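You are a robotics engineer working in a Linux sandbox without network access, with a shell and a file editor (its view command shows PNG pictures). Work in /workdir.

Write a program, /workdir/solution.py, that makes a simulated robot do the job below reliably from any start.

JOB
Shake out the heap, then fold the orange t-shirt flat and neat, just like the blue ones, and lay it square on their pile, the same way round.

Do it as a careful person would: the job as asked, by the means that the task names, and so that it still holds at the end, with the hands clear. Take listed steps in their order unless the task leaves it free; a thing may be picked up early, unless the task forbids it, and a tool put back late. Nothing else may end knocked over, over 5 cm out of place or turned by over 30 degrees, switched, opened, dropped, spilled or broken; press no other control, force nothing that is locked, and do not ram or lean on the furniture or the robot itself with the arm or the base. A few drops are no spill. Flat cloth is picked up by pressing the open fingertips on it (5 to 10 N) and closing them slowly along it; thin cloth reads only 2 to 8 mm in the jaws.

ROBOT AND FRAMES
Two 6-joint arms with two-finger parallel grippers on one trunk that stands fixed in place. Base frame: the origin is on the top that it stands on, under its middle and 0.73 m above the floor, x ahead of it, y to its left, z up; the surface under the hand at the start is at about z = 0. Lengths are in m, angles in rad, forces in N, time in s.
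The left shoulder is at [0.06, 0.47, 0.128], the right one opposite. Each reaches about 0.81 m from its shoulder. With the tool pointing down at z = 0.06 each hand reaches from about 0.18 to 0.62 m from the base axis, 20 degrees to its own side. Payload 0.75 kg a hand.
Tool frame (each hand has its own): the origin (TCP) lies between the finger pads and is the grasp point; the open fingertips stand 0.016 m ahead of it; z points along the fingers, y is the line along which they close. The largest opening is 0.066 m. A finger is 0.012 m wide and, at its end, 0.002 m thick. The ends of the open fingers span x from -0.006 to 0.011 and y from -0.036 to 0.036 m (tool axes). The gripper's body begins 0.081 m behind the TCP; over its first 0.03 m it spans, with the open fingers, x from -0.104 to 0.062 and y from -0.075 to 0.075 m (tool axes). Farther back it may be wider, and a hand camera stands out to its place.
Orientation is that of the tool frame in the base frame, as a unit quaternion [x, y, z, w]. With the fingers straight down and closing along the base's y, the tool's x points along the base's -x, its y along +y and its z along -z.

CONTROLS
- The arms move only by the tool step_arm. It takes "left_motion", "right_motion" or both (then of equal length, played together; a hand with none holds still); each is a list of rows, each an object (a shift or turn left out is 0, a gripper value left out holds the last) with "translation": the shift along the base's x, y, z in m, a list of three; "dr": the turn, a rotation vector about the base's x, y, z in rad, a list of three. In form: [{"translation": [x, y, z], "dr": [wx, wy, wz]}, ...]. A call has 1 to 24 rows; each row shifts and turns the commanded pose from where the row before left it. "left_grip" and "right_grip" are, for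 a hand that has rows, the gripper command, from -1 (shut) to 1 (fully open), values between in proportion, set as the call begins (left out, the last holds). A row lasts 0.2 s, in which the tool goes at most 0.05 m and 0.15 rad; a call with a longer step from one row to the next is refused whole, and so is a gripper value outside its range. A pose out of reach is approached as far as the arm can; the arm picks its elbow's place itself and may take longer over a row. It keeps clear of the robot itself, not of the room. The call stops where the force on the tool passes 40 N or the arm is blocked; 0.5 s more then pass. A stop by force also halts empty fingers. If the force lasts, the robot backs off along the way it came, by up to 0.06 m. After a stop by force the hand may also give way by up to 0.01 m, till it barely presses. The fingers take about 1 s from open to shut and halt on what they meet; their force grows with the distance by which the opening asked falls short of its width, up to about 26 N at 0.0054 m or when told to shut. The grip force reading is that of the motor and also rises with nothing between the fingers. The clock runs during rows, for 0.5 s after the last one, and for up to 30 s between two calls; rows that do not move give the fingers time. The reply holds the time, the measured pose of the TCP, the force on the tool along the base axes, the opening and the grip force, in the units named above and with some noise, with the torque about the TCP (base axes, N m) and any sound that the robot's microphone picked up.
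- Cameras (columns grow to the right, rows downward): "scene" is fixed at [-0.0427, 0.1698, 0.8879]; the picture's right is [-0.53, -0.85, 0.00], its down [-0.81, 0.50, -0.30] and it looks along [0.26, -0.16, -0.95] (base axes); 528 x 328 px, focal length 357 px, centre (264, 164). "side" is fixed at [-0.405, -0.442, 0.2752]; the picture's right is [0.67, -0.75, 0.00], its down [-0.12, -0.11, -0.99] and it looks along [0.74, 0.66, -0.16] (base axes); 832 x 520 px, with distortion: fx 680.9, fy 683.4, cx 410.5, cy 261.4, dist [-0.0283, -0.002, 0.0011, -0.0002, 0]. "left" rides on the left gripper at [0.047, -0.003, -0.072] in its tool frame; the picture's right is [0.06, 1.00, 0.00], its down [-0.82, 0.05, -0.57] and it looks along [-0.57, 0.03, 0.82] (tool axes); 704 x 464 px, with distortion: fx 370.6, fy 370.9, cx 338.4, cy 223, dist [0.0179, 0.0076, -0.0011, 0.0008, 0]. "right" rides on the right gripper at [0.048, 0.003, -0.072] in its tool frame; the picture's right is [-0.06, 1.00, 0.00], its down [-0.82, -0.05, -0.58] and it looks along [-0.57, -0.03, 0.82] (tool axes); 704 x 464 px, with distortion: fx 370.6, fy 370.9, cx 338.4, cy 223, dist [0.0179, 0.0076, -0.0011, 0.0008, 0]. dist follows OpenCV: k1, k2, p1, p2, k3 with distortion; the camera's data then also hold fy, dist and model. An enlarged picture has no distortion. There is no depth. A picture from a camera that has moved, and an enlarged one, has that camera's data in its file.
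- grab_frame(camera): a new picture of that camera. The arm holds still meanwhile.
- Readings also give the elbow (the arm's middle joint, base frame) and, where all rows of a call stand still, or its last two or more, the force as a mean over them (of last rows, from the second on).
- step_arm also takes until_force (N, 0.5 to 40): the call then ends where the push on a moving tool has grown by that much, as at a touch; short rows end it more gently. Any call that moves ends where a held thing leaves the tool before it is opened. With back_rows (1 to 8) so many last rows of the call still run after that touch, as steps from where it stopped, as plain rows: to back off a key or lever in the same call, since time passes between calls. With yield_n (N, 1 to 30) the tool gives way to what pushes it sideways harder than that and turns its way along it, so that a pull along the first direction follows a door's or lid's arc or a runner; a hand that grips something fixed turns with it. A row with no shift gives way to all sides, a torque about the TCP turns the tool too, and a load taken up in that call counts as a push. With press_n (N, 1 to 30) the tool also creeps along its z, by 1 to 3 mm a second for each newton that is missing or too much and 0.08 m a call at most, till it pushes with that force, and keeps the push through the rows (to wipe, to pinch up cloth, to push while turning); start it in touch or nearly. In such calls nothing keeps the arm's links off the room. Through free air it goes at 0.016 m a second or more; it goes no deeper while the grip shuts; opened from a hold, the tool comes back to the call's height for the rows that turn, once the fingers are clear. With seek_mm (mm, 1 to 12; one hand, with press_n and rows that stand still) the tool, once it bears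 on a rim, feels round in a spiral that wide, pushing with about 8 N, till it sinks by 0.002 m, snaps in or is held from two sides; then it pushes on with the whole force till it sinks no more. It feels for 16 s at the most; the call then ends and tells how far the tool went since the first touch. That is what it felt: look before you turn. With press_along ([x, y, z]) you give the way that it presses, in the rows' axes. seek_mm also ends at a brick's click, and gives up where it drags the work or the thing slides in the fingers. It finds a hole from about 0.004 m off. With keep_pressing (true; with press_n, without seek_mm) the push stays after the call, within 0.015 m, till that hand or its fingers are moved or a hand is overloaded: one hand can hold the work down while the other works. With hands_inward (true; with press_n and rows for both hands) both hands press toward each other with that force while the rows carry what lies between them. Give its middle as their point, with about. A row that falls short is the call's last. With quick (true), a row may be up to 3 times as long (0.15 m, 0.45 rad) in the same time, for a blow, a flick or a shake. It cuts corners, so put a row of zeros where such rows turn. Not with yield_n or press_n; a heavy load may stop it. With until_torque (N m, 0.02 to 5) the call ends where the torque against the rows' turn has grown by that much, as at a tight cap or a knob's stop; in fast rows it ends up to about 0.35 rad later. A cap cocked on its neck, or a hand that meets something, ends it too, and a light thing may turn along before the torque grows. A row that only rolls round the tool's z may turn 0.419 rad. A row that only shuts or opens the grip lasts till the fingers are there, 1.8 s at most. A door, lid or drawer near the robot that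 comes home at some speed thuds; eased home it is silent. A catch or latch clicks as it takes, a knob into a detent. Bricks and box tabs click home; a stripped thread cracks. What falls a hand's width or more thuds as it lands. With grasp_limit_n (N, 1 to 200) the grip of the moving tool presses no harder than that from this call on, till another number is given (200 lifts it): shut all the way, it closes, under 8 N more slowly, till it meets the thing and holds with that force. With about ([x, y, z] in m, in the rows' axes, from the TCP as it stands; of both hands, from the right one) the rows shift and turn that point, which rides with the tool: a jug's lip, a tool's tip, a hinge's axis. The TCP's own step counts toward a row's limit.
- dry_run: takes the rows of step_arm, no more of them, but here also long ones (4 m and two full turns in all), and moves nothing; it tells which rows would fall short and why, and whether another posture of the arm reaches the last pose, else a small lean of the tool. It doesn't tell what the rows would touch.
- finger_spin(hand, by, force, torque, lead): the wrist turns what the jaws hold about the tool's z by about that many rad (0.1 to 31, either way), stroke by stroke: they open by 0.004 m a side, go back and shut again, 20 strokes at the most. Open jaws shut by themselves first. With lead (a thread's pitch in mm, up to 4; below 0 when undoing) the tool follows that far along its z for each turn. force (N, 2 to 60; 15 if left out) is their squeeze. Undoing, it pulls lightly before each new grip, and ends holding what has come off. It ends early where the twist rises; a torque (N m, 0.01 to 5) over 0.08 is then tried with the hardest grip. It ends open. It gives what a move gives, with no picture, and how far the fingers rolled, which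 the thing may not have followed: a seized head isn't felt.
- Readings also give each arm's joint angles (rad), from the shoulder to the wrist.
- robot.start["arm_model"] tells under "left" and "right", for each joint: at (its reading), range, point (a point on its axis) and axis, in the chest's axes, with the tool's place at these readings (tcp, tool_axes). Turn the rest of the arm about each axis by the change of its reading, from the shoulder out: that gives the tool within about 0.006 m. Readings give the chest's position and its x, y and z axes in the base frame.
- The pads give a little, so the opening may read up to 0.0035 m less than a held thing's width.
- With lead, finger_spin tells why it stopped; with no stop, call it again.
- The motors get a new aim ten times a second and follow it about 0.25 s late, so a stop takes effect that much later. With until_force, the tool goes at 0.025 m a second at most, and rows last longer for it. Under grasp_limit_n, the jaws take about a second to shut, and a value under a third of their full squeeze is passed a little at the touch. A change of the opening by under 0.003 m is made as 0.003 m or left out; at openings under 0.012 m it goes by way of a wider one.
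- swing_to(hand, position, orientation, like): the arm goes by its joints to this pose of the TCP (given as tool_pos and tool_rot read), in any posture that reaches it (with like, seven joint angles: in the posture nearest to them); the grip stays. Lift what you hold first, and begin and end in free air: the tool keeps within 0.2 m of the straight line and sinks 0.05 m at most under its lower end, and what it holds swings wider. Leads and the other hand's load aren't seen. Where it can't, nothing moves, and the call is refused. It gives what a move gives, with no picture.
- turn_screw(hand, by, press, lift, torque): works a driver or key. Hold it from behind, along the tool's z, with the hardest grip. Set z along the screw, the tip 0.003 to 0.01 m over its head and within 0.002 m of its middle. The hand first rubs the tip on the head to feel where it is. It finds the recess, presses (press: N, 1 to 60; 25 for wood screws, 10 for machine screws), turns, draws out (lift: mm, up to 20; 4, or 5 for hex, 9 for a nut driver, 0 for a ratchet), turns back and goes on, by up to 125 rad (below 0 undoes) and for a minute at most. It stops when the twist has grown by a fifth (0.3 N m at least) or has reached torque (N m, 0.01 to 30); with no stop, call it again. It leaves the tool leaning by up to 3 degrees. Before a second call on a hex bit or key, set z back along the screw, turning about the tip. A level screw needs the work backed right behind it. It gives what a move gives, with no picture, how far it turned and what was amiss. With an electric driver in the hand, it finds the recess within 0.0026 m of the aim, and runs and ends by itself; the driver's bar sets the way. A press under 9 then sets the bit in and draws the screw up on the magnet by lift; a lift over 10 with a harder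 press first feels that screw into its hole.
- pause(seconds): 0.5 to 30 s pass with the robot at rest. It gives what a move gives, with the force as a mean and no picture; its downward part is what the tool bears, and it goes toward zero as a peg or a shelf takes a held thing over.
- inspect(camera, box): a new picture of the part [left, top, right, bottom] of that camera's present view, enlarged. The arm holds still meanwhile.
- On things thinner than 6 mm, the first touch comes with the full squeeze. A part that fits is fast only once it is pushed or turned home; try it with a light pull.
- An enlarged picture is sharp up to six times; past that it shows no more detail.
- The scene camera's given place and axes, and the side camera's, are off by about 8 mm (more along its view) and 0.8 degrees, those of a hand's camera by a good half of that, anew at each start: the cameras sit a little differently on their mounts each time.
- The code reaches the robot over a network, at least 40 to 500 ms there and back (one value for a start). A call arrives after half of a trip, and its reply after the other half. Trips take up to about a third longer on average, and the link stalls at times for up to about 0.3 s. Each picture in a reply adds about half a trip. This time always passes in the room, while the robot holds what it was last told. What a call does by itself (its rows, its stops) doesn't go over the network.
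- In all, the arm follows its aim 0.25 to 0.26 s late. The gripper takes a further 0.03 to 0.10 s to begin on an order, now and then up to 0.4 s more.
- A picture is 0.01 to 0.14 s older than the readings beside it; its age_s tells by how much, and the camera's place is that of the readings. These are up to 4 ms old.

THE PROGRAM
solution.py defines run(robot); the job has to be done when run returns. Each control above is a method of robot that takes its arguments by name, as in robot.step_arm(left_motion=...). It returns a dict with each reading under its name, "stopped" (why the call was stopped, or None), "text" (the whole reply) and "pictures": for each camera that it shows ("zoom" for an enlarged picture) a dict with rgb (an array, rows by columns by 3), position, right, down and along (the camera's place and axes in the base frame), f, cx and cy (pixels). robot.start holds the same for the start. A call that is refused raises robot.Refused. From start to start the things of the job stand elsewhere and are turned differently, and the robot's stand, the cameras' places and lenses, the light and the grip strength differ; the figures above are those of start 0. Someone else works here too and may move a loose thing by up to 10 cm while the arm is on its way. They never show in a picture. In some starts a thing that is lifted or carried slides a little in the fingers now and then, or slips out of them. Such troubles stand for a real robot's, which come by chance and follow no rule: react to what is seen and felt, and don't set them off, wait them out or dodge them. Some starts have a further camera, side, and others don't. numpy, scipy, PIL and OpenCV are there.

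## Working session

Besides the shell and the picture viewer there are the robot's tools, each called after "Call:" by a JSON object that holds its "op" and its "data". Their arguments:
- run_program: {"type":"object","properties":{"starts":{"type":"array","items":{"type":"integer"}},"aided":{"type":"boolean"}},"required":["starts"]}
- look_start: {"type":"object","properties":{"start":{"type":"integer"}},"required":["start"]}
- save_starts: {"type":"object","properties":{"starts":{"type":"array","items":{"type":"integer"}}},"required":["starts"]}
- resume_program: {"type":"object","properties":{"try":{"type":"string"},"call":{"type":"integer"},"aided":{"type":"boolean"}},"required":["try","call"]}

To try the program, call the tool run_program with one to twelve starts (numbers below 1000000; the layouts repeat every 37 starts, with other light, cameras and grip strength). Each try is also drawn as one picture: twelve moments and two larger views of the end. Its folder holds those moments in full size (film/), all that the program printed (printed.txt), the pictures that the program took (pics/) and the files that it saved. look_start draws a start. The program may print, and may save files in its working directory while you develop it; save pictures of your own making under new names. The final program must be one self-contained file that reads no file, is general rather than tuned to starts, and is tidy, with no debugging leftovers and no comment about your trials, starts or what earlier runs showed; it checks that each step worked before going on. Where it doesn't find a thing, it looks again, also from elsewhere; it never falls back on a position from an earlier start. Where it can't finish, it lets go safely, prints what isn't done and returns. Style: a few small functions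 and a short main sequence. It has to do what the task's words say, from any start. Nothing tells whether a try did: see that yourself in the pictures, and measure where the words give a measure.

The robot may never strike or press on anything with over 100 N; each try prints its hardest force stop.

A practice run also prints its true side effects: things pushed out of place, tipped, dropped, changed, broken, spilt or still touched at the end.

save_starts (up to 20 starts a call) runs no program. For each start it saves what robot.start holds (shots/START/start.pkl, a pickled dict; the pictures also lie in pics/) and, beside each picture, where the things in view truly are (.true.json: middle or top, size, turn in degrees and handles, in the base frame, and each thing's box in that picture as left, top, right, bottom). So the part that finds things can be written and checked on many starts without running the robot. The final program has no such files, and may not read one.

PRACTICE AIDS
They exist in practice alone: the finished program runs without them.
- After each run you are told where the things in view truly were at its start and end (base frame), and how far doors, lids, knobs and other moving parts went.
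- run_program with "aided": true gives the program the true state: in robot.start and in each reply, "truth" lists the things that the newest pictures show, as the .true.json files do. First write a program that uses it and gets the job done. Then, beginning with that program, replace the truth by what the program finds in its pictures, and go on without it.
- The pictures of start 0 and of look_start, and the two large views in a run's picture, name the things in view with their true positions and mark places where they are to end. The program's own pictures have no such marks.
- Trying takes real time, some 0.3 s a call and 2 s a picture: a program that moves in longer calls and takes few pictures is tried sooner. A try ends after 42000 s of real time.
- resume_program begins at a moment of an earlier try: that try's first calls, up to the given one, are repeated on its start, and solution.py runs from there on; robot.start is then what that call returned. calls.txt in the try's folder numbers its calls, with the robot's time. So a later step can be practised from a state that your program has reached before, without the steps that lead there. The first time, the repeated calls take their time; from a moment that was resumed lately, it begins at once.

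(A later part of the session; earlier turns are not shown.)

```bash
cd /workdir && cat dev/fake.py; echo -----; cat dev/dg; echo ----; cat dev/lg2; echo ----; cat dev/keep; ls runs | tail -30; df -h /workdir | tail -1; nproc
```

```text
"""Kinematic stand-in with a scripted cloth, only to catch coding errors before a slow run."""
import glob, pickle, json, sys, os, numpy as np, cv2, time
sys.path.insert(0,'/workdir/dev')
from scipy.spatial.transform import Rotation as R
import job, viz
from job import *
def ik(h,p,r):
    w=np.array(p)-r.apply([0,0,0.2])-SHOULDER[h]; b=np.arctan2(w[1],w[0]); d=norm(w)
    f=np.arctan2(np.hypot(*w[:2]),w[2])+np.arccos(min(1,d/0.606)); z=(R.from_euler('ZY',[b,f]).inv()*r).apply([0,0,1])
    return d,np.arccos(z[2]),np.arctan2(z[1],z[0]),np.hypot(*w[:2])
class Fake:
    front=False
    class Refused(Exception): pass
    def __init__(s,n):
        s.start=pickle.load(open(f'/workdir/shots/{n}/start.pkl','rb')); s.s=dict(s.start); s.s['text']=''; s.warn=[]; s.trace={h:[] for h in HANDS}
        k=sorted(glob.glob(f'/workdir/keep/*_start{n}/002_scene.png')); v=top_view(viz.load(k[0]) if k else s.start['pictures']['scene']); s.cloth=largest(orange(v)&(GRID[...,0]>-0.03))
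        s.bg=cv2.inpaint(v,grown(s.cloth,0.03).astype('u1'),5,cv2.INPAINT_NS); s.bg[~grown(v.any(2),-0.004)]=110; s.v=v
    def step_arm(s,**k):
        assert s.s['time_s']<400
        s.s=dict(s.s); m=3 if k.get('quick') else 1; ns=set()
        for h in HANDS:
            rows=k.get(h+'_motion')
            if rows is None: assert h+'_grip' not in k; continue
            assert 1<=len(rows)<=24; ns.add(len(rows)); json.dumps(k)
            for r in rows:
                d,w=np.array(r.get('translation',[0,0,0])),np.array(r.get('dr',[0,0,0.]))
                assert norm(d)<=0.05*m and norm(w)<=0.15*m,(d,w)
                p=s.s[h+'_tool_pos']=(s.s[h+'_tool_pos']+d).round(5).tolist(); rot=R.from_rotvec(w)*R.from_quat(s.s[h+'_tool_rot']); s.s[h+'_tool_rot']=rot.as_quat().tolist()
                dd,pitch,roll,rad=ik(h,p,rot); s.trace[h].append(p); s.roll(h,p,rot)
                if not(0.15<dd<0.602 and pitch<2.15 and (abs(roll)<2.2 and pitch>0.15 or abs(np.sin(roll))*pitch<0.03) and rad>0.04): s.warn.append((s.s['time_s'],h[0],np.round([dd,pitch,roll,rad],2).tolist(),np.round(p,2).tolist()))
            if h+'_grip' in k:
                assert -1<=k[h+'_grip']<=1; s.s[h+'_finger_gap']=max(0.007,(k[h+'_grip']+1)*0.033); s.s[h+'_gripper_force']=26 if k[h+'_grip']==-1 else 0
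        assert len(ns)==1; s.s['time_s']=round(s.s['time_s']+0.75+0.2*ns.pop(),1); return s.s
    def roll(s,h,p,r):
        w=np.array(p)-r.apply([0,0,0.2])-SHOULDER[h]; b=np.arctan2(w[1],w[0])
        f=np.arctan2(np.hypot(*w[:2]),w[2])+np.arccos(min(1,norm(w)/0.606)); a,pitch,c=(R.from_euler('ZY',[b,f]).inv()*r).as_euler('ZYZ')
        if pitch<0.1 or abs(a)>2.5: c+=a
        q=np.unwrap([s.s[h+'_joint angles'][6],-SIDE[h]*c])[1]; s.s[h+'_joint angles']=[-SIDE[h]*b,0,0,0,0,0,q]
        if abs(q)>2.97: s.warn.append((s.s['time_s'],h[0],'ROLL',round(q,2)))
    def grab_frame(s,camera):
        p=dict(s.start['pictures'][camera])
        if camera in HANDS:
            r=R.from_quat(s.s[camera+'_tool_rot'])*R.from_quat(s.start[camera+'_tool_rot']).inv()
            p['position']=s.s[camera+'_tool_pos']+r.apply(p['position']-s.start[camera+'_tool_pos'])
            for a in('right','down','along'): p[a]=r.apply(p[a])
        H,W=p['rgb'].shape[:2]; u,v=np.meshgrid(np.arange(W)+.5,np.arange(H)+.5)
        d=((u-p['cx'])/p['f'])[...,None]*p['right']+((v-p['cy'])/p['f'])[...,None]*p['down']+p['along']
        P=(p['position']+d*((0.005-p['position'][2])/np.minimum(d[...,2:],-1e-3)))[...,:2]-((0.012,-0.008) if camera in HANDS else 0)
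        t=s.bg.copy(); t[s.cloth]=(200,100,50); t[(norm(GRID-(0.2,0),axis=2)<0.03)&s.front]=(210,190,60); c=((GRID[0,0]-P)/CELL).astype('f4')
        p['rgb']=cv2.remap(t,c[...,1],c[...,0],cv2.INTER_LINEAR,borderMode=cv2.BORDER_REPLICATE); return {'pictures':{camera:p}}
def F(arms): return arms.robot.__dict__.get("r",arms.robot)
def after(name,fn):
    f=getattr(job,name)
    def w(*a,**k): r=f(*a,**k); fn(*a,**k); return r
    setattr(job,name,w)
def flat(site,rho): 
    th=site.angle; return fit_depth(np.array([*site.middle,th,np.pi,rho,0.02]),GRID)>0
def trailed(arms,table,h,length): F(arms).cloth=norm((GRID-(table.lane,-0.08))/(0.07,0.43*length),axis=2)<1
def laid(arms,ends,far,angle,k=0):
    fr=sys._getframe(2)
    if fr.f_code.co_name in("lay_sideways","lay2"): F(arms).cloth=flat(fr.f_locals['site'],0.3); F(arms).front=not F(arms).front; return
    H,S=np.array([0.158,0.218]),np.array([-0.25,-0.12]); hh=HANDS[F(arms).variant]; a,b=arms.tip(hh)[:2],arms.tip(OTHER[hh])[:2]
    if hh=='right': H,S=H*(-1,1),S*(-1,1)
    th=direction(b-a)-direction(S-H); n=heading(direction(S-H)+np.pi/2); n*=np.sign(n[1])
    F(arms).cloth=fit_depth(np.array([*(a-turned(H,th)),th,direction(n),n@H,0]),GRID)>0; F(arms).D=F(arms).cloth; F(arms).variant=0
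def folded(arms,table,site,holds,sign,w=0): F(arms).cloth=flat(site,0.1)&((GRID-site.middle)@heading(site.angle)<(0.1 if sign>0 else 1)); F(arms).site=site
def slid(arms,hand,site,goal,b=0,z=0):
    q=goal.local(GRID); F(arms).cloth=(abs(q[...,0])<0.1)&(abs(q[...,1])<(0.235 if b else 0.122))
after('slide',slid); after('trail',trailed); after('shake_and_lay',laid); after('fold_side',folded)
job.square_up=lambda a,s,p,m:(survey(a,s.middle,0.07),a.go({'left':[a.parked('left')]},step=0.1),job.slide(a,'left',p._replace(angle=p.angle+0.1),p,z=0.06))
if __name__=='__main__':
    ims=[];L=[]
    for i,n in enumerate(sys.argv[1:]):
        log=[]; job.note=lambda *a:(log.append(' '.join(map(str,a))),open('/tmp/fake.log','w').write('\n'.join(log)))
        f=Fake(int(n.rstrip('lr'))); f.site=Site(np.zeros(2),0); f.variant=int(n[-1]=='r'); t=time.time(); job.run(f)
        print(n,'t',f.s['time_s'],'cpu',round(time.time()-t),[l for l in log if l.startswith(('SETBACK','site '+HANDS[f.variant]))],len(f.warn),list({w[0]:w for w in f.warn}.values())[:4])
        open('/tmp/fake.log','w').write('\n'.join(log))
        o=f.v[:,:,::-1].copy()
        for m,c in((f.D,(255,0,255)),(flat(f.site,0.3),(0,255,0))): o[m&~ndimage.binary_erosion(m,iterations=2)]=c
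        for h,c in zip(HANDS,((255,255,0),(0,255,255))): cv2.polylines(o,[cells(np.array(f.trace[h])[:,:2])[:,::-1].copy()],False,c,1)
        ims.append(o[110:500]);L.append(n)
    viz.sheet(ims,4,'/workdir/pics/m0.png',size=(385,273),labels=L)
-----
#!/bin/bash
cd /workdir; for d in runs/$1*; do echo "== $d"; awk '/ w=/{match($0,/ w=[0-9]+/); w=substr($0,RSTART+3,RLENGTH-3); n=$1} /^hold/{printf "%s%s ", ($2=="True"?"V":"S"), $3} /^laid/{s=$0; sub(/.*\] /,"",s); split(s,a," "); printf "(%s/%s%s) ", a[1], a[5], (a[9]=="True"?"p":"")} /^span 0.[3-9]/{printf "SHAKE "} /^fit.*far/{s=$0; sub(/.*\] /,"",s); split(s,a," "); printf "[far %s %s %s] ", $5,$6,a[5]} /^(SETB|strip|packet|span 0.1|result|ACC|REJ|pile|RELEASE|short|neat)/{gsub(/ +/," "); printf "\n  #%s w%s %s ", n, w, substr($0,1,135)} /Error/{printf "\n  #%s w%s %s", n,w,$0} END{print ""}' $d/log.txt; done
----
#!/bin/bash
awk -v a=$2 -v b=$3 '/ w=/{n=$1} n>=a&&n<=b' /workdir/runs/${1/_/_start}/log.txt | grep -v "TRUTH\|grab_frame" | sed 's/step_arm //; s/_grip//g; s/ w=[0-9]*//; s/ t=[0-9.]*//; s/left=/l=/g; s/right=/r=/g; s/out of reach, approached as far as the arm can/OOR/g; s/quick=True/Q/; s/\(0\.[0-9][0-9][0-9]\)[0-9]\([],]\)/\1\2/g; s/, /,/g' | cut -c1-${4:-250}
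----
#!/bin/bash
# keep RUN: copy a run's scene and hand pictures to a place that survives
cd /workdir; for d in runs/$1*; do k=keep/$(basename $d); mkdir -p $k; cp -n $d/pics/* $k/ 2>/dev/null; done; du -sh keep
047_start203
047_start207
047_start210
047_start216
047_start219
047_start220
048_start222
048_start224
048_start226
048_start229
048_start231
048_start236
048_start238
048_start242
048_start245
048_start246
048_start249
048_start253
049_start260
049_start261
049_start267
049_start268
049_start269
049_start270
049_start276
049_start278
049_start280
049_start285
049_start287
049_start291
/dev/vda        252G   12G   70G  14% /
2
```

```bash
cd /workdir && ls runs/049_start268 && head -c 1500 runs/049_start268/calls.txt; echo; ls runs/049_start268/pics | head -20; ls runs/049_start268/pics | wc -l; ls keep/049_start268 | wc -l; cat dev/res.py; dev/dg 049 | cut -c1-200
```

```text
calls.txt
film
film.png
log.txt
pics
printed.txt
solution.py
1 3.1 s step_arm
2 3.4 s grab_frame
3 4.0 s grab_frame
4 4.4 s grab_frame
5 4.9 s grab_frame
6 7.8 s step_arm
7 8.8 s step_arm
8 11.0 s step_arm
9 17.6 s step_arm
10 19.4 s step_arm
11 23.1 s step_arm
12 25.7 s step_arm
13 26.0 s grab_frame
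14 28.3 s step_arm
15 28.6 s grab_frame
16 29.8 s step_arm
17 32.0 s step_arm
18 38.6 s step_arm
19 44.1 s step_arm
20 44.4 s grab_frame
21 47.2 s step_arm
22 47.5 s grab_frame
23 48.7 s step_arm
24 50.8 s step_arm
25 53.2 s step_arm
26 54.6 s step_arm
27 56.6 s step_arm
28 59.3 s step_arm
29 63.5 s step_arm
30 64.5 s step_arm
31 67.5 s step_arm
32 67.7 s grab_frame
33 72.0 s step_arm
34 72.3 s grab_frame
35 72.8 s grab_frame
36 74.0 s step_arm
37 76.1 s step_arm
38 82.7 s step_arm
39 84.1 s step_arm
40 86.6 s step_arm
41 89.1 s step_arm
42 93.6 s step_arm
43 93.9 s grab_frame
44 95.2 s step_arm
45 98.2 s step_arm
46 98.5 s grab_frame
47 101.3 s step_arm
48 101.6 s grab_frame
49 102.1 s grab_frame
50 103.3 s step_arm
51 105.5 s step_arm
52 112.1 s step_arm
53 113.4 s step_arm
54 115.5 s step_arm
55 118.1 s step_arm
56 122.7 s step_arm
57 122.9 s grab_frame
58 124.3 s step_arm
59 127.2 s step_arm
60 127.5 s grab_frame
61 128.2 s grab_frame
62 131.3 s step_arm
63 131.5 s grab_frame
64 132.7 s step_arm
65 134.9 s step_arm
66 141.5 s step_arm
67 147.1 s step_arm
68 148.1 s step_arm
69 148.3 s grab_frame
70 150.5 s step_arm
71 150.8 s grab_frame
72 152.0 s step_arm
73 154.1 s step_arm
74 156.9 s step_arm
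75 158.3 s step_arm
76 160.3 s step_arm

000_left.json
000_left.png
000_right.json
000_right.png
000_scene.json
000_scene.png
000_side.json
000_side.png
002_scene.json
002_scene.png
003_scene.json
003_scene.png
004_scene.json
004_scene.png
005_scene.json
005_scene.png
016_scene.json
016_scene.png
018_right.json
018_right.png
232
232
"""res.py GLOB [cols W]: the survey pictures of each result, as maps round the shirt"""
import sys,re,glob; sys.path.insert(0,'/workdir/dev')
import viz
from at import pictures
from job import *
def surveys(globs):
    for r in sorted(sum([glob.glob('/workdir/runs/'+g) for g in globs.split(',')],[])):
        name=r.split('/')[-1]; P=pictures(name)
        for l in open(r+'/log.txt'):
            m=re.match(r'(\d+) grab_frame camera=left',l)
            if m: n=int(m[1])
            m=re.match(r'pile .* seen \[(.*?)\] (\S+)',l)
            if m: seen=Site(np.array(m[1].split(),float),float(m[2]))
            if l.startswith('result'): yield name.replace('_start','_')+'#%d'%n,viz.load(P[n][0]),seen,l
if __name__=='__main__':
    cols,W=(int(x) for x in sys.argv[2:4]) if len(sys.argv)>2 else (6,330); ims=[];L=[]
    for name,pic,seen,l in surveys(sys.argv[1]):
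        a,b=np.meshgrid(np.linspace(-.16,.16,W),np.linspace(-.16,.16,W)); xy=seen.middle+turned(np.dstack([a,-b]),seen.angle)
        uv=project(pic,np.dstack([xy,np.full(a.shape,PILE_TOP+0.015)])).astype('f4')-0.5
        ims.append(cv2.remap(pic['rgb'][:,:,::-1].copy(),uv[...,0],uv[...,1],cv2.INTER_CUBIC)); L.append(name)
    viz.sheet(ims,cols,'/workdir/pics/m0.png',labels=L)
== runs/049_start260
SHAKE S0.374 (1.16/2.32p) SHAKE S0.357 (1.44/2.89p) SHAKE S0.367 (1.69/3.38p) SHAKE S0.363 (inf/infp) SHAKE S0.358 (0.83/1.66p) S0.336 (1.14/2.28) S0.353 (1.46/2.92p) S0.346 (1.87/3.75) SHAKE S0.385 (
  #318 w8061     if time.time()-robot.t0>WALL-2000: raise TimeoutError
  #318 w8061 TimeoutError
== runs/049_start261
SHAKE S0.376 (0.22/0.53p) S0.391 (0.1/0.2) [far 3.152, 0.103, 0.29] 
  #72 w1884 SETBACK stopped in row 4 (right hand): the held thing left the tool; the commanded pose is now the measured one SHAKE SHAKE S0.356 (0.08/0.16p) S0.393 (0.16/0.32) [far 3.148, 0.102, 0.55] 
  #178 w4535 strip [ 0.201 -0.131] 0.09 [0.213 0.487] fill 0.87 
  #200 w4827 pile [0.548 0.261] 26.6 seen [0.552 0.254] 0.49 
  #219 w5176 packet [ 0.234 -0.04 ] 1.57 [0.218 0.25 ] fill 0.88 
  #236 w5479 span 0.199 0.171 -0.01 
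  #238 w5493 short 0.025 
  #271 w6335 result [-0.002 -0.015] 0.02 [0.235 0.218] edge 0.021 blue 0.0000 
  #273 w6336 neat out 0.011 fill 1.01 wr 0.024 col 0.028 mid 0.020 collar 0.016 
  #273 w6336 SETBACK the shirt on the pile is not neat SHAKE 
  #321 w7379 SETBACK the shirt hangs bunched up 
  #324 w7528     if time.time()-robot.t0>WALL-2000: raise TimeoutError
  #324 w7528 TimeoutError
== runs/049_start267
SHAKE SHAKE SHAKE SHAKE S0.38 (0.37/0.75p) S0.4 (0.05/0.1) [far 3.167, 0.097, 0.16] 
  #143 w3475 strip [ 0.199 -0.14 ] 0.04 [0.197 0.494] fill 0.88 
  #169 w3876 pile [0.561 0.243] 43.9 seen [0.557 0.243] 0.801 
  #177 w4057 packet [ 0.234 -0.047] 1.7 [0.202 0.249] fill 0.9 
  #196 w4369 span 0.164 0.165 -0.02 
  #198 w4382 short 0.004 
  #224 w5061 result [ 0.001 -0.017] 0.02 [0.193 0.225] edge 0.020 blue 0.0000 
  #226 w5062 neat out 0.009 fill 1.01 wr 0.024 col 0.040 mid 0.009 collar 0.002 
  #226 w5062 ACCEPTED 
  #226 w5062 SETBACK trying the redo SHAKE SHAKE S0.381 (0.37/0.76) S0.381 (0.37/0.84) S0.404 (0.06/0.24p) S0.407 (0.05/0.1) [far 3.15, 0.101, 0.36] 
  #352 w8002 strip [ 0.204 -0.138] 0.04 [0.211 0.493] fill 0.88 
  #375 w8261 pile [0.561 0.243] 43.4 seen [0.557 0.244] 0.791 
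  #389 w8403 packet [ 0.233 -0.042] 1.74 [0.218 0.254] fill 0.87 
  #409 w8607 span 0.158 0.171 -0.0 
  #411 w8615 short 0.011 
  #438 w9081 result [-0.007 -0.008] 0.08 [0.205 0.227] edge 0.013 blue 0.0000 
  #440 w9082 neat out 0.011 fill 1.00 wr 0.016 col 0.029 mid 0.004 collar 0.016 
  #440 w9082 ACCEPTED 
== runs/049_start268
SHAKE S0.354 (0.82/1.64) S0.393 (0.99/1.97p) SHAKE SHAKE S0.385 (0.62/1.23) S0.385 (0.75/1.49) S0.375 (0.28/0.57p) S0.381 (1.8/3.6) SHAKE S0.355 (0.75/1.5p) S0.408 (0.53/1.06) S0.415 (0.53/1.05p) S0.3
  #285 w6850 strip [ 0.183 -0.109] 0.07 [0.214 0.491] fill 0.89 
  #308 w7179 pile [0.523 0.066] 58.5 seen [0.493 0.081] 1.001 
  #327 w7633 packet [ 0.146 -0.198] 1.86 [0.238 0.253] fill 0.88 
  #350 w8134 span 0.163 0.165 -0.04 
  #352 w8145 short 0.0 
  #377 w8545 result [-0.014 -0.056] -0.03 [0.233 0.221] edge 0.062 blue 0.0169 
  #379 w8546 neat out 0.010 fill 1.00 wr 0.017 col 0.022 mid 0.023 collar 0.026 
  #379 w8546 REJECTED the shirt on the pile is not neat 
  #379 w8546     if time.time()-robot.t0>WALL-3000: note('REJECTED',e); raise TimeoutError
  #379 w8546 TimeoutError
== runs/049_start269
SHAKE S0.379 (1.26/2.52p) SHAKE S0.386 (0.6/1.21p) S0.376 (0.27/0.54) [far 3.153, 0.094, 0.49] 
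  #117 w2622 strip [ 0.212 -0.147] 0.01 [0.207 0.495] fill 0.9 
  #140 w2892 pile [0.569 0.248] 19.7 seen [0.566 0.239] 0.41 
  #154 w3168 packet [ 0.243 -0.065] 1.77 [0.209 0.271] fill 0.88 
  #171 w3483 span 0.162 0.164 -0.01 
  #173 w3487 short 0.044 
  #205 w4302 result [ 0.017 -0.014] 0.16 [0.198 0.216] edge 0.030 blue 0.0014 
  #207 w4303 neat out 0.010 fill 1.00 wr 0.021 col 0.058 mid 0.003 collar 0.006 
  #207 w4303 SETBACK the shirt on the pile is not neat SHAKE SHAKE S0.358 (0.52/1.04) S0.392 (0.08/0.21p) S0.401 (0.09/0.24) [far 3.151, 0.098, 0.21] 
  #330 w6954 strip [ 0.208 -0.153] 0.0 [0.206 0.496] fill 0.88 
  #354 w7225 pile [0.569 0.246] 20.2 seen [0.566 0.239] 0.41 
  #368 w7583 packet [ 0.243 -0.063] 1.73 [0.209 0.262] fill 0.9 
  #386 w8001 span 0.173 0.161 -0.0 
  #388 w8005 short 0.038 
  #423 w8509 result [-0.002 -0.021] 0.12 [0.217 0.219] edge 0.031 blue 0.0000 
  #425 w8511 neat out 0.014 fill 1.00 wr 0.033 col 0.032 mid 0.014 collar 0.002 
  #433 w8581 result [-0.001 -0.01 ] 0.16 [0.212 0.23 ] edge 0.019 blue 0.0000 
  #435 w8583 neat out 0.013 fill 1.00 wr 0.040 col 0.043 mid 0.016 collar 0.014 
  #435 w8583 REJECTED the shirt on the pile is not neat 
  #435 w8583     if time.time()-robot.t0>WALL-3000: note('REJECTED',e); raise TimeoutError
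  #435 w8583 TimeoutError
== runs/049_start270
SHAKE SHAKE S0.382 (1.58/3.17p) SHAKE S0.371 (0.16/0.31p) S0.395 (0.33/0.65) [far 3.162, 0.095, 0.76] 
  #137 w3073 strip [ 0.192 -0.116] -0.06 [0.211 0.493] fill 0.92 
  #163 w3544 pile [0.56 0.243] 36.5 seen [0.561 0.229] 0.64 
  #182 w3912 packet [ 0.235 -0.049] 1.57 [0.224 0.26 ] fill 0.88 
  #199 w4288 span 0.166 0.166 -0.01 
  #201 w4297 short 0.012 
  #226 w4945 result [-0.012 -0.017] 0.11 [0.212 0.229] edge 0.023 blue 0.0000 
  #228 w4946 neat out 0.009 fill 1.00 wr 0.023 col 0.042 mid 0.008 collar 0.018 
  #236 w5058 result [-0.004 -0.008] 0.03 [0.217 0.232] edge 0.012 blue 0.0000 
  #238 w5059 neat out 0.011 fill 1.00 wr 0.018 col 0.032 mid 0.012 collar 0.012 
  #238 w5059 ACCEPTED 
  #238 w5059 SETBACK trying the redo SHAKE SHAKE S0.359 (0.12/0.23p) S0.396 (0.16/0.31) [far 3.16, 0.097, 0.17] 
  #347 w7514 strip [ 0.189 -0.13 ] -0.03 [0.198 0.489] fill 0.91 
  #373 w7951 pile [0.56 0.243] 37.1 seen [0.561 0.229] 0.63 
  #387 w8165 packet [ 0.231 -0.048] 1.77 [0.2 0.257] fill 0.91 
  #405 w8338 span 0.141 0.169 -0.02 
  #407 w8343 short 0.035 
  #440 w8865 result [-0.004 -0.007] 0.02 [0.198 0.228] edge 0.010 blue 0.0000 
  #442 w8867 neat out 0.009 fill 1.00 wr 0.017 col 0.026 mid 0.008 collar 0.008 
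  #442 w8867 ACCEPTED 
== runs/049_start276
SHAKE SHAKE S0.394 (1.05/2.1) S0.394 (0.51/1.02) S0.385 (0.31/0.61p) S0.397 (0.5/0.99) S0.397 (1.46/2.91) S0.35 (0.59/1.18p) S0.389 (0.29/0.59) [far 3.161, 0.103, 0.49] 
  #154 w3906 strip [ 0.201 -0.135] 0.12 [0.216 0.485] fill 0.87 
  #177 w4271 pile [0.487 0.175] 51.0 seen [0.489 0.174] 0.881 
  #185 w4423 packet [ 0.194 -0.14 ] 1.789 [0.224 0.252] fill 0.88 
  #205 w4811 span 0.177 0.166 0.01 
  #207 w4837 short 0.0 
  #232 w5522 result [-0.014 -0.001] 0.04 [0.22 0.225] edge 0.021 blue 0.0000 
  #234 w5524 neat out 0.008 fill 1.00 wr 0.020 col 0.040 mid 0.002 collar 0.030 
  #234 w5524 SETBACK the shirt on the pile is not neat SHAKE SHAKE S0.354 (0.47/0.95p) S0.387 (0.86/1.72) S0.387 (0.84/1.69) 
  #318 w7931     if time.time()-robot.t0>WALL-2000: raise TimeoutError
  #318 w7931 TimeoutError
== runs/049_start278
SHAKE SHAKE S0.394 (0.52/1.04) S0.394 (0.13/0.87) S0.39 (0.3/0.6p) S0.391 (0.46/0.92) S0.391 (0.53/1.07) S0.388 (0.44/0.88p) S0.393 (0.38/0.76) [far 3.141, 0.097, 0.64] 
  #155 w3987 strip [ 0.202 -0.134] 0.0 [0.21 0.49] fill 0.85 
  #178 w4307 pile [0.502 0.187] 57.2 seen [0.5 0.202] 0.991 
  #192 w4596 packet [ 0.196 -0.127] 1.836 [0.206 0.257] fill 0.89 
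  #216 w5260 span 0.166 0.168 0.05 
  #218 w5287 short 0.0 
  #244 w6096 result [ 0.015 -0.002] -0.13 [0.206 0.225] edge 0.023 blue 0.0000 
  #246 w6098 neat out 0.009 fill 1.01 wr 0.018 col 0.038 mid 0.006 collar 0.006 
  #254 w6231 result [0.008 0. ] -0.08 [0.204 0.226] edge 0.014 blue 0.0000 
  #256 w6233 neat out 0.010 fill 1.01 wr 0.015 col 0.039 mid 0.011 collar 0.014 
  #256 w6233 ACCEPTED 
  #256 w6233 SETBACK trying the redo SHAKE SHAKE 
  #316 w7791     if time.time()-robot.t0>WALL-2000: raise TimeoutError
  #316 w7791 TimeoutError
== runs/049_start280
SHAKE SHAKE SHAKE SHAKE S0.401 (0.56/1.12p) S0.404 (0.05/0.13) [far 3.188, 0.097, 0.56] 
  #141 w3236 strip [ 0.206 -0.132] 0.09 [0.213 0.496] fill 0.87 
  #164 w3522 pile [0.561 0.242] 27.2 seen [0.558 0.222] 0.51 
  #172 w3692 packet [ 0.244 -0.055] 1.65 [0.216 0.254] fill 0.88 
  #190 w4031 span 0.163 0.173 -0.02 
  #192 w4036 short 0.028 
  #226 w4844 result [-0.015 -0.025] 0.0 [0.199 0.223] edge 0.028 blue 0.0019 
  #228 w4846 neat out 0.013 fill 1.00 wr 0.027 col 0.035 mid 0.003 collar 0.016 
  #236 w4955 result [-0.005 -0.005] 0.02 [0.204 0.222] edge 0.009 blue 0.0000 
  #238 w4956 neat out 0.012 fill 1.01 wr 0.026 col 0.029 mid 0.007 collar 0.016 
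  #238 w4956 ACCEPTED 
  #238 w4956 SETBACK trying the redo SHAKE SHAKE SHAKE S0.375 (1.06/2.13p) SHAKE S0.368 (0.28/0.56p) 
  #368 w7576     if time.time()-robot.t0>WALL-2000: raise TimeoutError
  #368 w7576 TimeoutError
== runs/049_start285
SHAKE S0.391 (0.51/1.03p) S0.395 (0.53/1.05) S0.395 (0.15/0.29) [far 3.157, 0.099, 0.56] 
  #87 w2003 strip [ 0.232 -0.146] -0.02 [0.218 0.48 ] fill 0.86 
  #113 w2406 pile [0.551 0.223] 59.1 seen [0.561 0.208] 1.021 
  #132 w2781 packet [ 0.237 -0.123] 1.615 [0.22 0.266] fill 0.9 
  #149 w3110 span 0.169 0.161 0.03 
  #151 w3116 short 0.0 
  #177 w3829 result [-0.018 -0.019] 0.12 [0.228 0.226] edge 0.034 blue 0.0025 
  #179 w3831 neat out 0.013 fill 0.99 wr 0.032 col 0.053 mid 0.018 collar 0.002 
  #179 w3831 SETBACK the shirt on the pile is not neat SHAKE SHAKE S0.386 (1.22/2.61p) SHAKE S0.372 (0.86/1.71p) S0.379 (0.09/0.21) [far 3.159, 0.095, 0.44] 
  #324 w7032 SETBACK the cloth slipped from the fingers SHAKE 
  #356 w8028     if time.time()-robot.t0>WALL-2000: raise TimeoutError
  #356 w8028 TimeoutError
== runs/049_start287
SHAKE SHAKE S0.404 (0.12/0.23p) S0.392 (0.76/1.52) S0.392 (0.71/1.42) S0.384 (0.33/0.67p) S0.396 (0.4/0.79) [far 3.137, 0.096, 0.6] 
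  #133 w3004 strip [ 0.21 -0.111] 0.06 [0.204 0.496] fill 0.89 
  #156 w3285 pile [0.559 0.251] 39.1 seen [0.565 0.268] 0.62 
  #164 w3444 packet [ 0.245 -0.034] 1.67 [0.203 0.256] fill 0.9 
  #182 w3758 span 0.174 0.173 0.04 
  #184 w3767 short 0.015 
  #212 w4406 result [-0.011 -0.006] -0.03 [0.205 0.227] edge 0.014 blue 0.0000 
  #214 w4407 neat out 0.011 fill 1.01 wr 0.014 col 0.021 mid 0.001 collar 0.012 
  #214 w4407 ACCEPTED 
  #214 w4407 SETBACK trying the redo SHAKE SHAKE S0.342 (1.0/2.0) SHAKE SHAKE S0.387 (0.21/0.41) [far 3.16, 0.099, 0.84] 
  #370 w8019 strip [ 0.202 -0.107] 0.11 [0.208 0.482] fill 0.91 
  #399 w8282 pile [0.559 0.25 ] 39.5 seen [0.565 0.268] 0.63 
  #407 w8369 packet [ 0.229 -0.034] 1.7 [0.206 0.248] fill 0.88 
  #425 w8557 span 0.178 0.163 -0.02 
  #427 w8563 short 0.011 
  #454 w8953 result [-0.002 -0.007] -0.02 [0.208 0.217] edge 0.014 blue 0.0000 
  #456 w8955 neat out 0.016 fill 1.00 wr 0.019 col 0.023 mid 0.012 collar 0.004 
  #456 w8955 REJECTED the shirt on the pile is not neat 
  #456 w8955     if time.time()-robot.t0>WALL-3000: note('REJECTED',e); raise TimeoutError
  #456 w8955 TimeoutError
== runs/049_start291
SHAKE SHAKE S0.389 (0.24/0.76) S0.389 (0.27/0.56) [far 3.187, 0.111, 0.81] 
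  #89 w2369 strip [ 0.18 -0.133] 0.05 [0.219 0.479] fill 0.9 
  #112 w2711 pile [0.563 0.24 ] 37.7 seen [0.566 0.244] 0.71 
  #131 w3068 packet [ 0.231 -0.038] 1.6 [0.23 0.257] fill 0.86 
  #153 w3501 span 0.188 0.168 -0.07 
  #155 w3510 short 0.0 
  #180 w4134 result [-0.003 -0.017] -0.05 [0.218 0.216] edge 0.025 blue 0.0000 
  #182 w4135 neat out 0.009 fill 1.00 wr 0.020 col 0.030 mid 0.022 collar 0.020 
  #182 w4135 SETBACK the shirt on the pile is not neat SHAKE SHAKE S0.344 (0.31/0.61p) S0.398 (0.17/0.34) [far 3.136, 0.096, 0.4] 
  #283 w6386 strip [ 0.194 -0.137] -0.03 [0.199 0.492] fill 0.88 
  #307 w6812 pile [0.563 0.24 ] 38.1 seen [0.566 0.244] 0.68 
  #315 w6993 packet [ 0.219 -0.051] 1.71 [0.207 0.244] fill 0.89 
  #334 w7270 span 0.161 0.158 0.01 
  #336 w7278 short 0.011 
  #362 w8071 result [ 0.002 -0.015] 0.13 [0.192 0.209] edge 0.030 blue 0.0015 
  #364 w8073 neat out 0.008 fill 1.00 wr 0.018 col 0.029 mid 0.007 collar 0.008 
  #372 w8147 result [-0.003 0.005] 0.06 [0.19 0.208] edge 0.018 blue 0.0000 
  #374 w8149 neat out 0.009 fill 1.00 wr 0.017 col 0.032 mid 0.010 collar 0.010 
  #374 w8149 ACCEPTED 
```

```bash
cd /workdir && cat > /tmp/so.py <<'E'
import glob,re,numpy as np
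D={'left':[],'right':[]}
for r in sorted(glob.glob('runs/04[6-9]*')):
    H={'left':[],'right':[]}; pile=False
    for l in open(r+'/log.txt'):
        if l.startswith('blue'): pile=True
        if l.startswith(('pile','SETB')): pile=False
        m=re.match(r'sight (\w+) \[(.*?)\] \[(.*?)\] (\S+)',l)
        if m and not pile:
            o=np.array(m[3].split(),float); H[m[1]].append(o)
            if len(H[m[1]])>2: D[m[1]].append((np.linalg.norm(o-np.median(H[m[1]],0)),r[5:],m[2],o,np.median(H[m[1]],0).round(3),m[4],len(H[m[1]])))
for h in D:
    d=np.array([x[0] for x in D[h]]); print(h,len(d),np.percentile(d,[50,90,95,99,100]).round(3))
    for x in sorted(D[h],key=lambda x:-x[0])[:12]: print('  ',round(x[0],3),*x[1:])
E
python3 /tmp/so.py; cat dev/first2.py; timeout 100 python3 dev/first2.py '049*'
```

```text
left 378 [0.003 0.008 0.01  0.023 0.042]
   0.042 049_start268 0.272 0.176 [ 0.05  -0.012] [ 0.008 -0.006] 0.092 9
   0.042 049_start268 0.272 0.18  [ 0.05  -0.008] [ 0.008 -0.005] 0.075 8
   0.026 049_start268 0.236 0.178 [ 0.034 -0.006] [ 0.008 -0.006] 0.02 10
   0.025 046_start169 0.47 0.07 [-0.008 -0.024] [-0.008  0.001] 0.004 4
   0.022 046_start169 0.428 0.13  [-0.008 -0.024] [-0.008 -0.002] 0.006 7
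   0.022 049_start268 0.264 0.168 [ 0.03  -0.004] [ 0.008 -0.004] 0.014 7
   0.02 049_start287 0.304 0.254 [-0.012  0.012] [ 0.    -0.004] 0.008 5
   0.016 046_start169 0.468 0.067 [-0.01  -0.018] [-0.008 -0.002] 0.007 5
   0.016 047_start188 0.39  0.176 [-0.006 -0.017] [-0.022 -0.017] 0.021 3
   0.015 049_start278 0.1   0.104 [0.012 0.002] [0.006 0.016] 0.017 11
   0.014 048_start229 0.416 0.112 [-0.008  0.004] [-0.02   0.012] 0.007 8
   0.013 048_start224 0.372 0.098 [ 0.018 -0.004] [0.009 0.006] 0.012 4
right 382 [0.004 0.013 0.016 0.024 0.051]
   0.051 049_start268  0.33 -0.18 [0.05  0.022] [ 0.014 -0.014] 0.037 13
   0.05 049_start268  0.326 -0.196 [0.048 0.022] [ 0.013 -0.014] 0.132 12
   0.028 047_start219  0.118 -0.19  [-0.046  0.036] [-0.028  0.014] 0.176 5
   0.027 049_start268  0.327 -0.2   [0.03  0.006] [ 0.012 -0.014] 0.107 11
   0.023 049_start260  0.41  -0.092 [0.008 0.022] [-0.007  0.004] 0.011 18
   0.023 049_start269 0.142 0.076 [0.006 0.02 ] [-0.016  0.014] 0.022 7
   0.022 048_start238 0.076 0.084 [-0.007 -0.025] [-0.006 -0.003] 0.017 8
   0.022 049_start268  0.274 -0.151 [ 0.002 -0.036] [ 0.01  -0.016] 0.012 8
   0.022 049_start268  0.32  -0.224 [-0.008 -0.022] [ 0.012 -0.014] 0.027 17
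   0.021 047_start191  0.404 -0.132 [ 0.016 -0.022] [ 0.    -0.008] 0.009 5
   0.021 049_start268  0.277 -0.154 [ 0.006 -0.034] [ 0.012 -0.014] 0.007 7
   0.021 049_start278 0.124 0.078 [-0.002 -0.004] [0.008 0.014] 0.012 9
"""first2.py GLOB: how each shake began and what came of it"""
import sys,glob,re,json,numpy as np
R=[]
for d in sorted(sum((glob.glob('/workdir/runs/'+p) for p in sys.argv[1].split(',')),[])):
    n=int(d.split('start')[1])%37; shift=2 if n in(9,31) else 1 if n in(0,1,4,12,17,19,24,25,30) else 0; cur=None; how=None; tips=0
    for l in open(d+'/log.txt'):
        if re.match(r'\d+ ',l): k=l.split()[0]
        if l.startswith('end'): how=l.split()[1]
        if l.startswith('tip'): tips+=1
        if re.match(r'span 0.[3-9]',l):
            cur=dict(name=d.split('start')[1],k=k,shift=shift,span=l.split()[1],seq=[],how=(how if tips<2 else 'tip') if how else 'heap'); R.append(cur); how=None; tips=0
        if cur is None: continue
        if l.startswith('fit') and 'fit' not in cur: cur.update(fit=json.loads(re.search(r'\[.*?\]',l)[0])[2:5],cost=l.split(']')[1].split()[0],side=l.split()[-1])
        if l.startswith('hold'): cur['seq'].append(l.split()[2][2:4])
        if l.startswith('laid'):
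            a=l[l.index(']')+1:].split(); cur['seq'][-1]+=':%.1f'%float(a[4])+'p'*(a[8]=='True')
        if l.startswith('fit') and 'far' in l: cur['seq'].append('far')
        if l.startswith('strip'): cur['seq'].append('STRIP'); cur=None
        elif l.startswith('SETBACK'): cur['seq'].append('SB'); cur=None
        elif 'TimeoutError' in l: cur['seq'].append('..'); cur=None
for r in sorted(R,key=lambda r:r['how']): print(r['how'],r['name']+'#'+r['k'],r['shift'],r['span'],np.round(r.get('fit',0),2),r.get('cost',''),r.get('side',''),'|',' '.join(r['seq']))
heap 260#25 1 0.447 [5.99 5.64 0.05] 1.21 0.23 | 37:2.3p
heap 261#25 0 0.413 [0.57 2.53 0.06] 0.99 0.37 | 37:0.5p 39:0.2 far SB
heap 261#102 0 0.446 [3.53 5.86 0.05] 0.74 2.04 | 
heap 261#306 0 0.434 [ 3.5   5.72 -0.  ] 1.27 1.86 | SB
heap 267#25 0 0.508 [2.19 0.9  0.06] 0.23 1.41 | 
heap 267#259 0 0.516 [ 2.74  0.43 -0.01] 0.6 1.53 | 
heap 268#25 2 0.481 [0.5  2.4  0.03] 0.47 0.36 | 35:1.6 39:2.0p
heap 269#25 0 0.475 [0.62 2.51 0.02] 0.48 0.31 | 37:2.5p
heap 269#240 0 0.52 [ 2.69  0.46 -0.03] 0.19 1.92 | 
heap 270#25 0 0.43 [2.23 0.96 0.08] 0.85 1.77 | 
heap 270#271 0 0.5 [ 2.47  0.68 -0.  ] 0.62 1.51 | 
heap 276#25 1 0.439 [4.63 2.4  0.03] 1.24 2.82 | 
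heap 276#258 1 0.498 [3.62 5.8  0.04] 0.39 1.51 | 
heap 278#25 1 0.38 [4.38 2.91 0.02] 1.33 3.34 | 
heap 278#289 1 0.517 [6.29 3.07 0.01] 0.56 1.64 | 
heap 280#25 0 0.5 [2.28 0.89 0.07] 0.39 1.38 | 
heap 280#271 0 0.491 [2.55 0.6  0.  ] 0.72 1.5 | 
heap 285#25 0 0.482 [0.83 2.4  0.08] 0.4 0.17 | 39:1.0p 39:1.1 39:0.3 far STRIP
heap 285#203 0 0.52 [2.59 0.58 0.01] 0.78 1.4 | 
heap 285#350 0 0.454 0   | ..
heap 287#25 0 0.388 [0.38 0.51 0.05] 1.27 0.2 | 
heap 287#247 0 0.455 [3.23 6.22 0.07] 0.13 1.56 | 
heap 291#25 0 0.451 [2.24 0.87 0.05] 0.59 1.76 | 
heap 291#206 0 0.461 [2.72 0.37 0.06] 0.18 1.55 | 
left 260#65 1 0.452 [0.43 2.38 0.02] 0.34 0.1 | 35:2.9p
left 260#251 1 0.497 [0.35 2.44 0.04] 0.47 0.36 | 38:2.7p 35:1.6 37:2.8p 36:2.1 36:2.2 ..
left 261#123 0 0.504 [0.89 2.31 0.05] 0.37 0.38 | 35:0.2p 39:0.3 far STRIP
left 267#280 0 0.499 [0.87 2.33 0.07] 0.26 0.26 | 38:0.8 38:0.8 40:0.2p 40:0.1 far STRIP
left 268#74 2 0.498 [5.85 3.33 0.06] 0.3 1.6 | 
left 268#196 2 0.505 [5.65 3.59 0.04] 0.56 0.38 | 35:1.5p 40:1.1 41:1.1p 37:0.6 far STRIP
left 269#261 0 0.496 [0.89 2.29 0.06] 0.13 0.34 | 35:1.0 39:0.2p 40:0.2 far STRIP
left 276#279 1 0.483 [0.85 2.29 0.06] 0.39 0.35 | 35:0.9p 38:1.7 38:1.7 ..
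left 280#86 0 0.513 [5.7  3.69 0.04] 0.14 0.08 | 40:1.1p 40:0.1 far STRIP
left 280#292 0 0.476 0   | 
left 287#45 0 0.456 [0.48 2.7  0.07] 0.14 0.07 | 40:0.2p 39:1.5 39:1.4 38:0.7p 39:0.8 far STRIP
left 287#267 0 0.47 [0.84 2.36 0.02] 0.88 0.36 | 34:2.0
left 287#323 0 0.52 [0.83 2.33 0.06] 0.11 0.2 | 38:0.4 far STRIP
right 260#100 1 0.495 [5.36 3.8  0.  ] 0.44 0.18 | 36:3.4p
right 267#45 0 0.513 [5.5  4.07 0.02] 1.64 0.3 | 
right 267#86 0 0.466 [5.5  3.93 0.01] 0.41 0.23 | 38:0.8p 4:0.1 far STRIP
right 268#95 2 0.495 [ 5.4   3.79 -0.01] 0.94 0.12 | 38:1.2 38:1.5 37:0.6p 38:3.6
right 269#59 0 0.463 [0.42 2.67 0.04] 0.83 0.34 | 38:1.2p 37:0.5 far STRIP
right 270#46 0 0.448 [4.84 4.6  0.14] 0.45 0.71 | 38:3.2p
right 270#292 0 0.462 [0.91 2.27 0.  ] 0.84 0.32 | 35:0.2p 39:0.3 far STRIP
right 280#45 0 0.473 0   | 
right 285#223 0 0.49 [5.66 4.03 0.03] 1.06 0.17 | 38:2.6p
right 291#45 0 0.454 [0.56 2.56 0.04] 0.84 0.13 | 38:0.8 38:0.6 far STRIP
right 291#226 0 0.491 [0.78 2.44 0.02] 0.44 0.45 | 34:0.6p 39:0.3 far STRIP
tip 260#136 1 0.491 [5.31 3.8  0.  ] 0.36 0.13 | 36:infp
tip 260#175 1 0.482 [0.42 2.43 0.03] 0.14 0.21 | 35:1.7p 33:2.3 35:2.9p 34:3.8
tip 267#66 0 0.47 [3.7  5.74 0.01] 0.69 1.65 | 
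tip 270#82 0 0.515 [0.75 2.36 0.04] 0.25 0.13 | 37:0.3p 39:0.7 far STRIP
tip 276#47 1 0.517 [0.82 2.35 0.06] 0.09 0.16 | 39:2.1 39:1.0 38:0.6p 39:1.0 39:2.9 35:1.2p 38:0.6 far STRIP
tip 278#46 1 0.503 [0.74 2.37 0.07] 0.09 0.05 | 39:1.0 39:0.9 39:0.6p 39:0.9 39:1.1 38:0.9p 39:0.8 far STRIP
tip 278#310 1 0.509 0   | ..
tip 280#66 0 0.479 [ 5.14  4.26 -0.02] 0.27 1.23 | 
tip 280#313 0 0.52 [0.89 2.28 0.06] 0.22 0.25 | 37:2.1p
tip 280#348 0 0.518 [0.87 2.3  0.05] 0.27 0.25 | 36:0.6p ..
tip 285#258 0 0.504 [0.91 2.29 0.06] 0.28 0.25 | 37:1.7p 37:0.2 far SB
tip 287#303 0 0.513 [0.92 2.25 0.03] 0.47 2.43 | 
```

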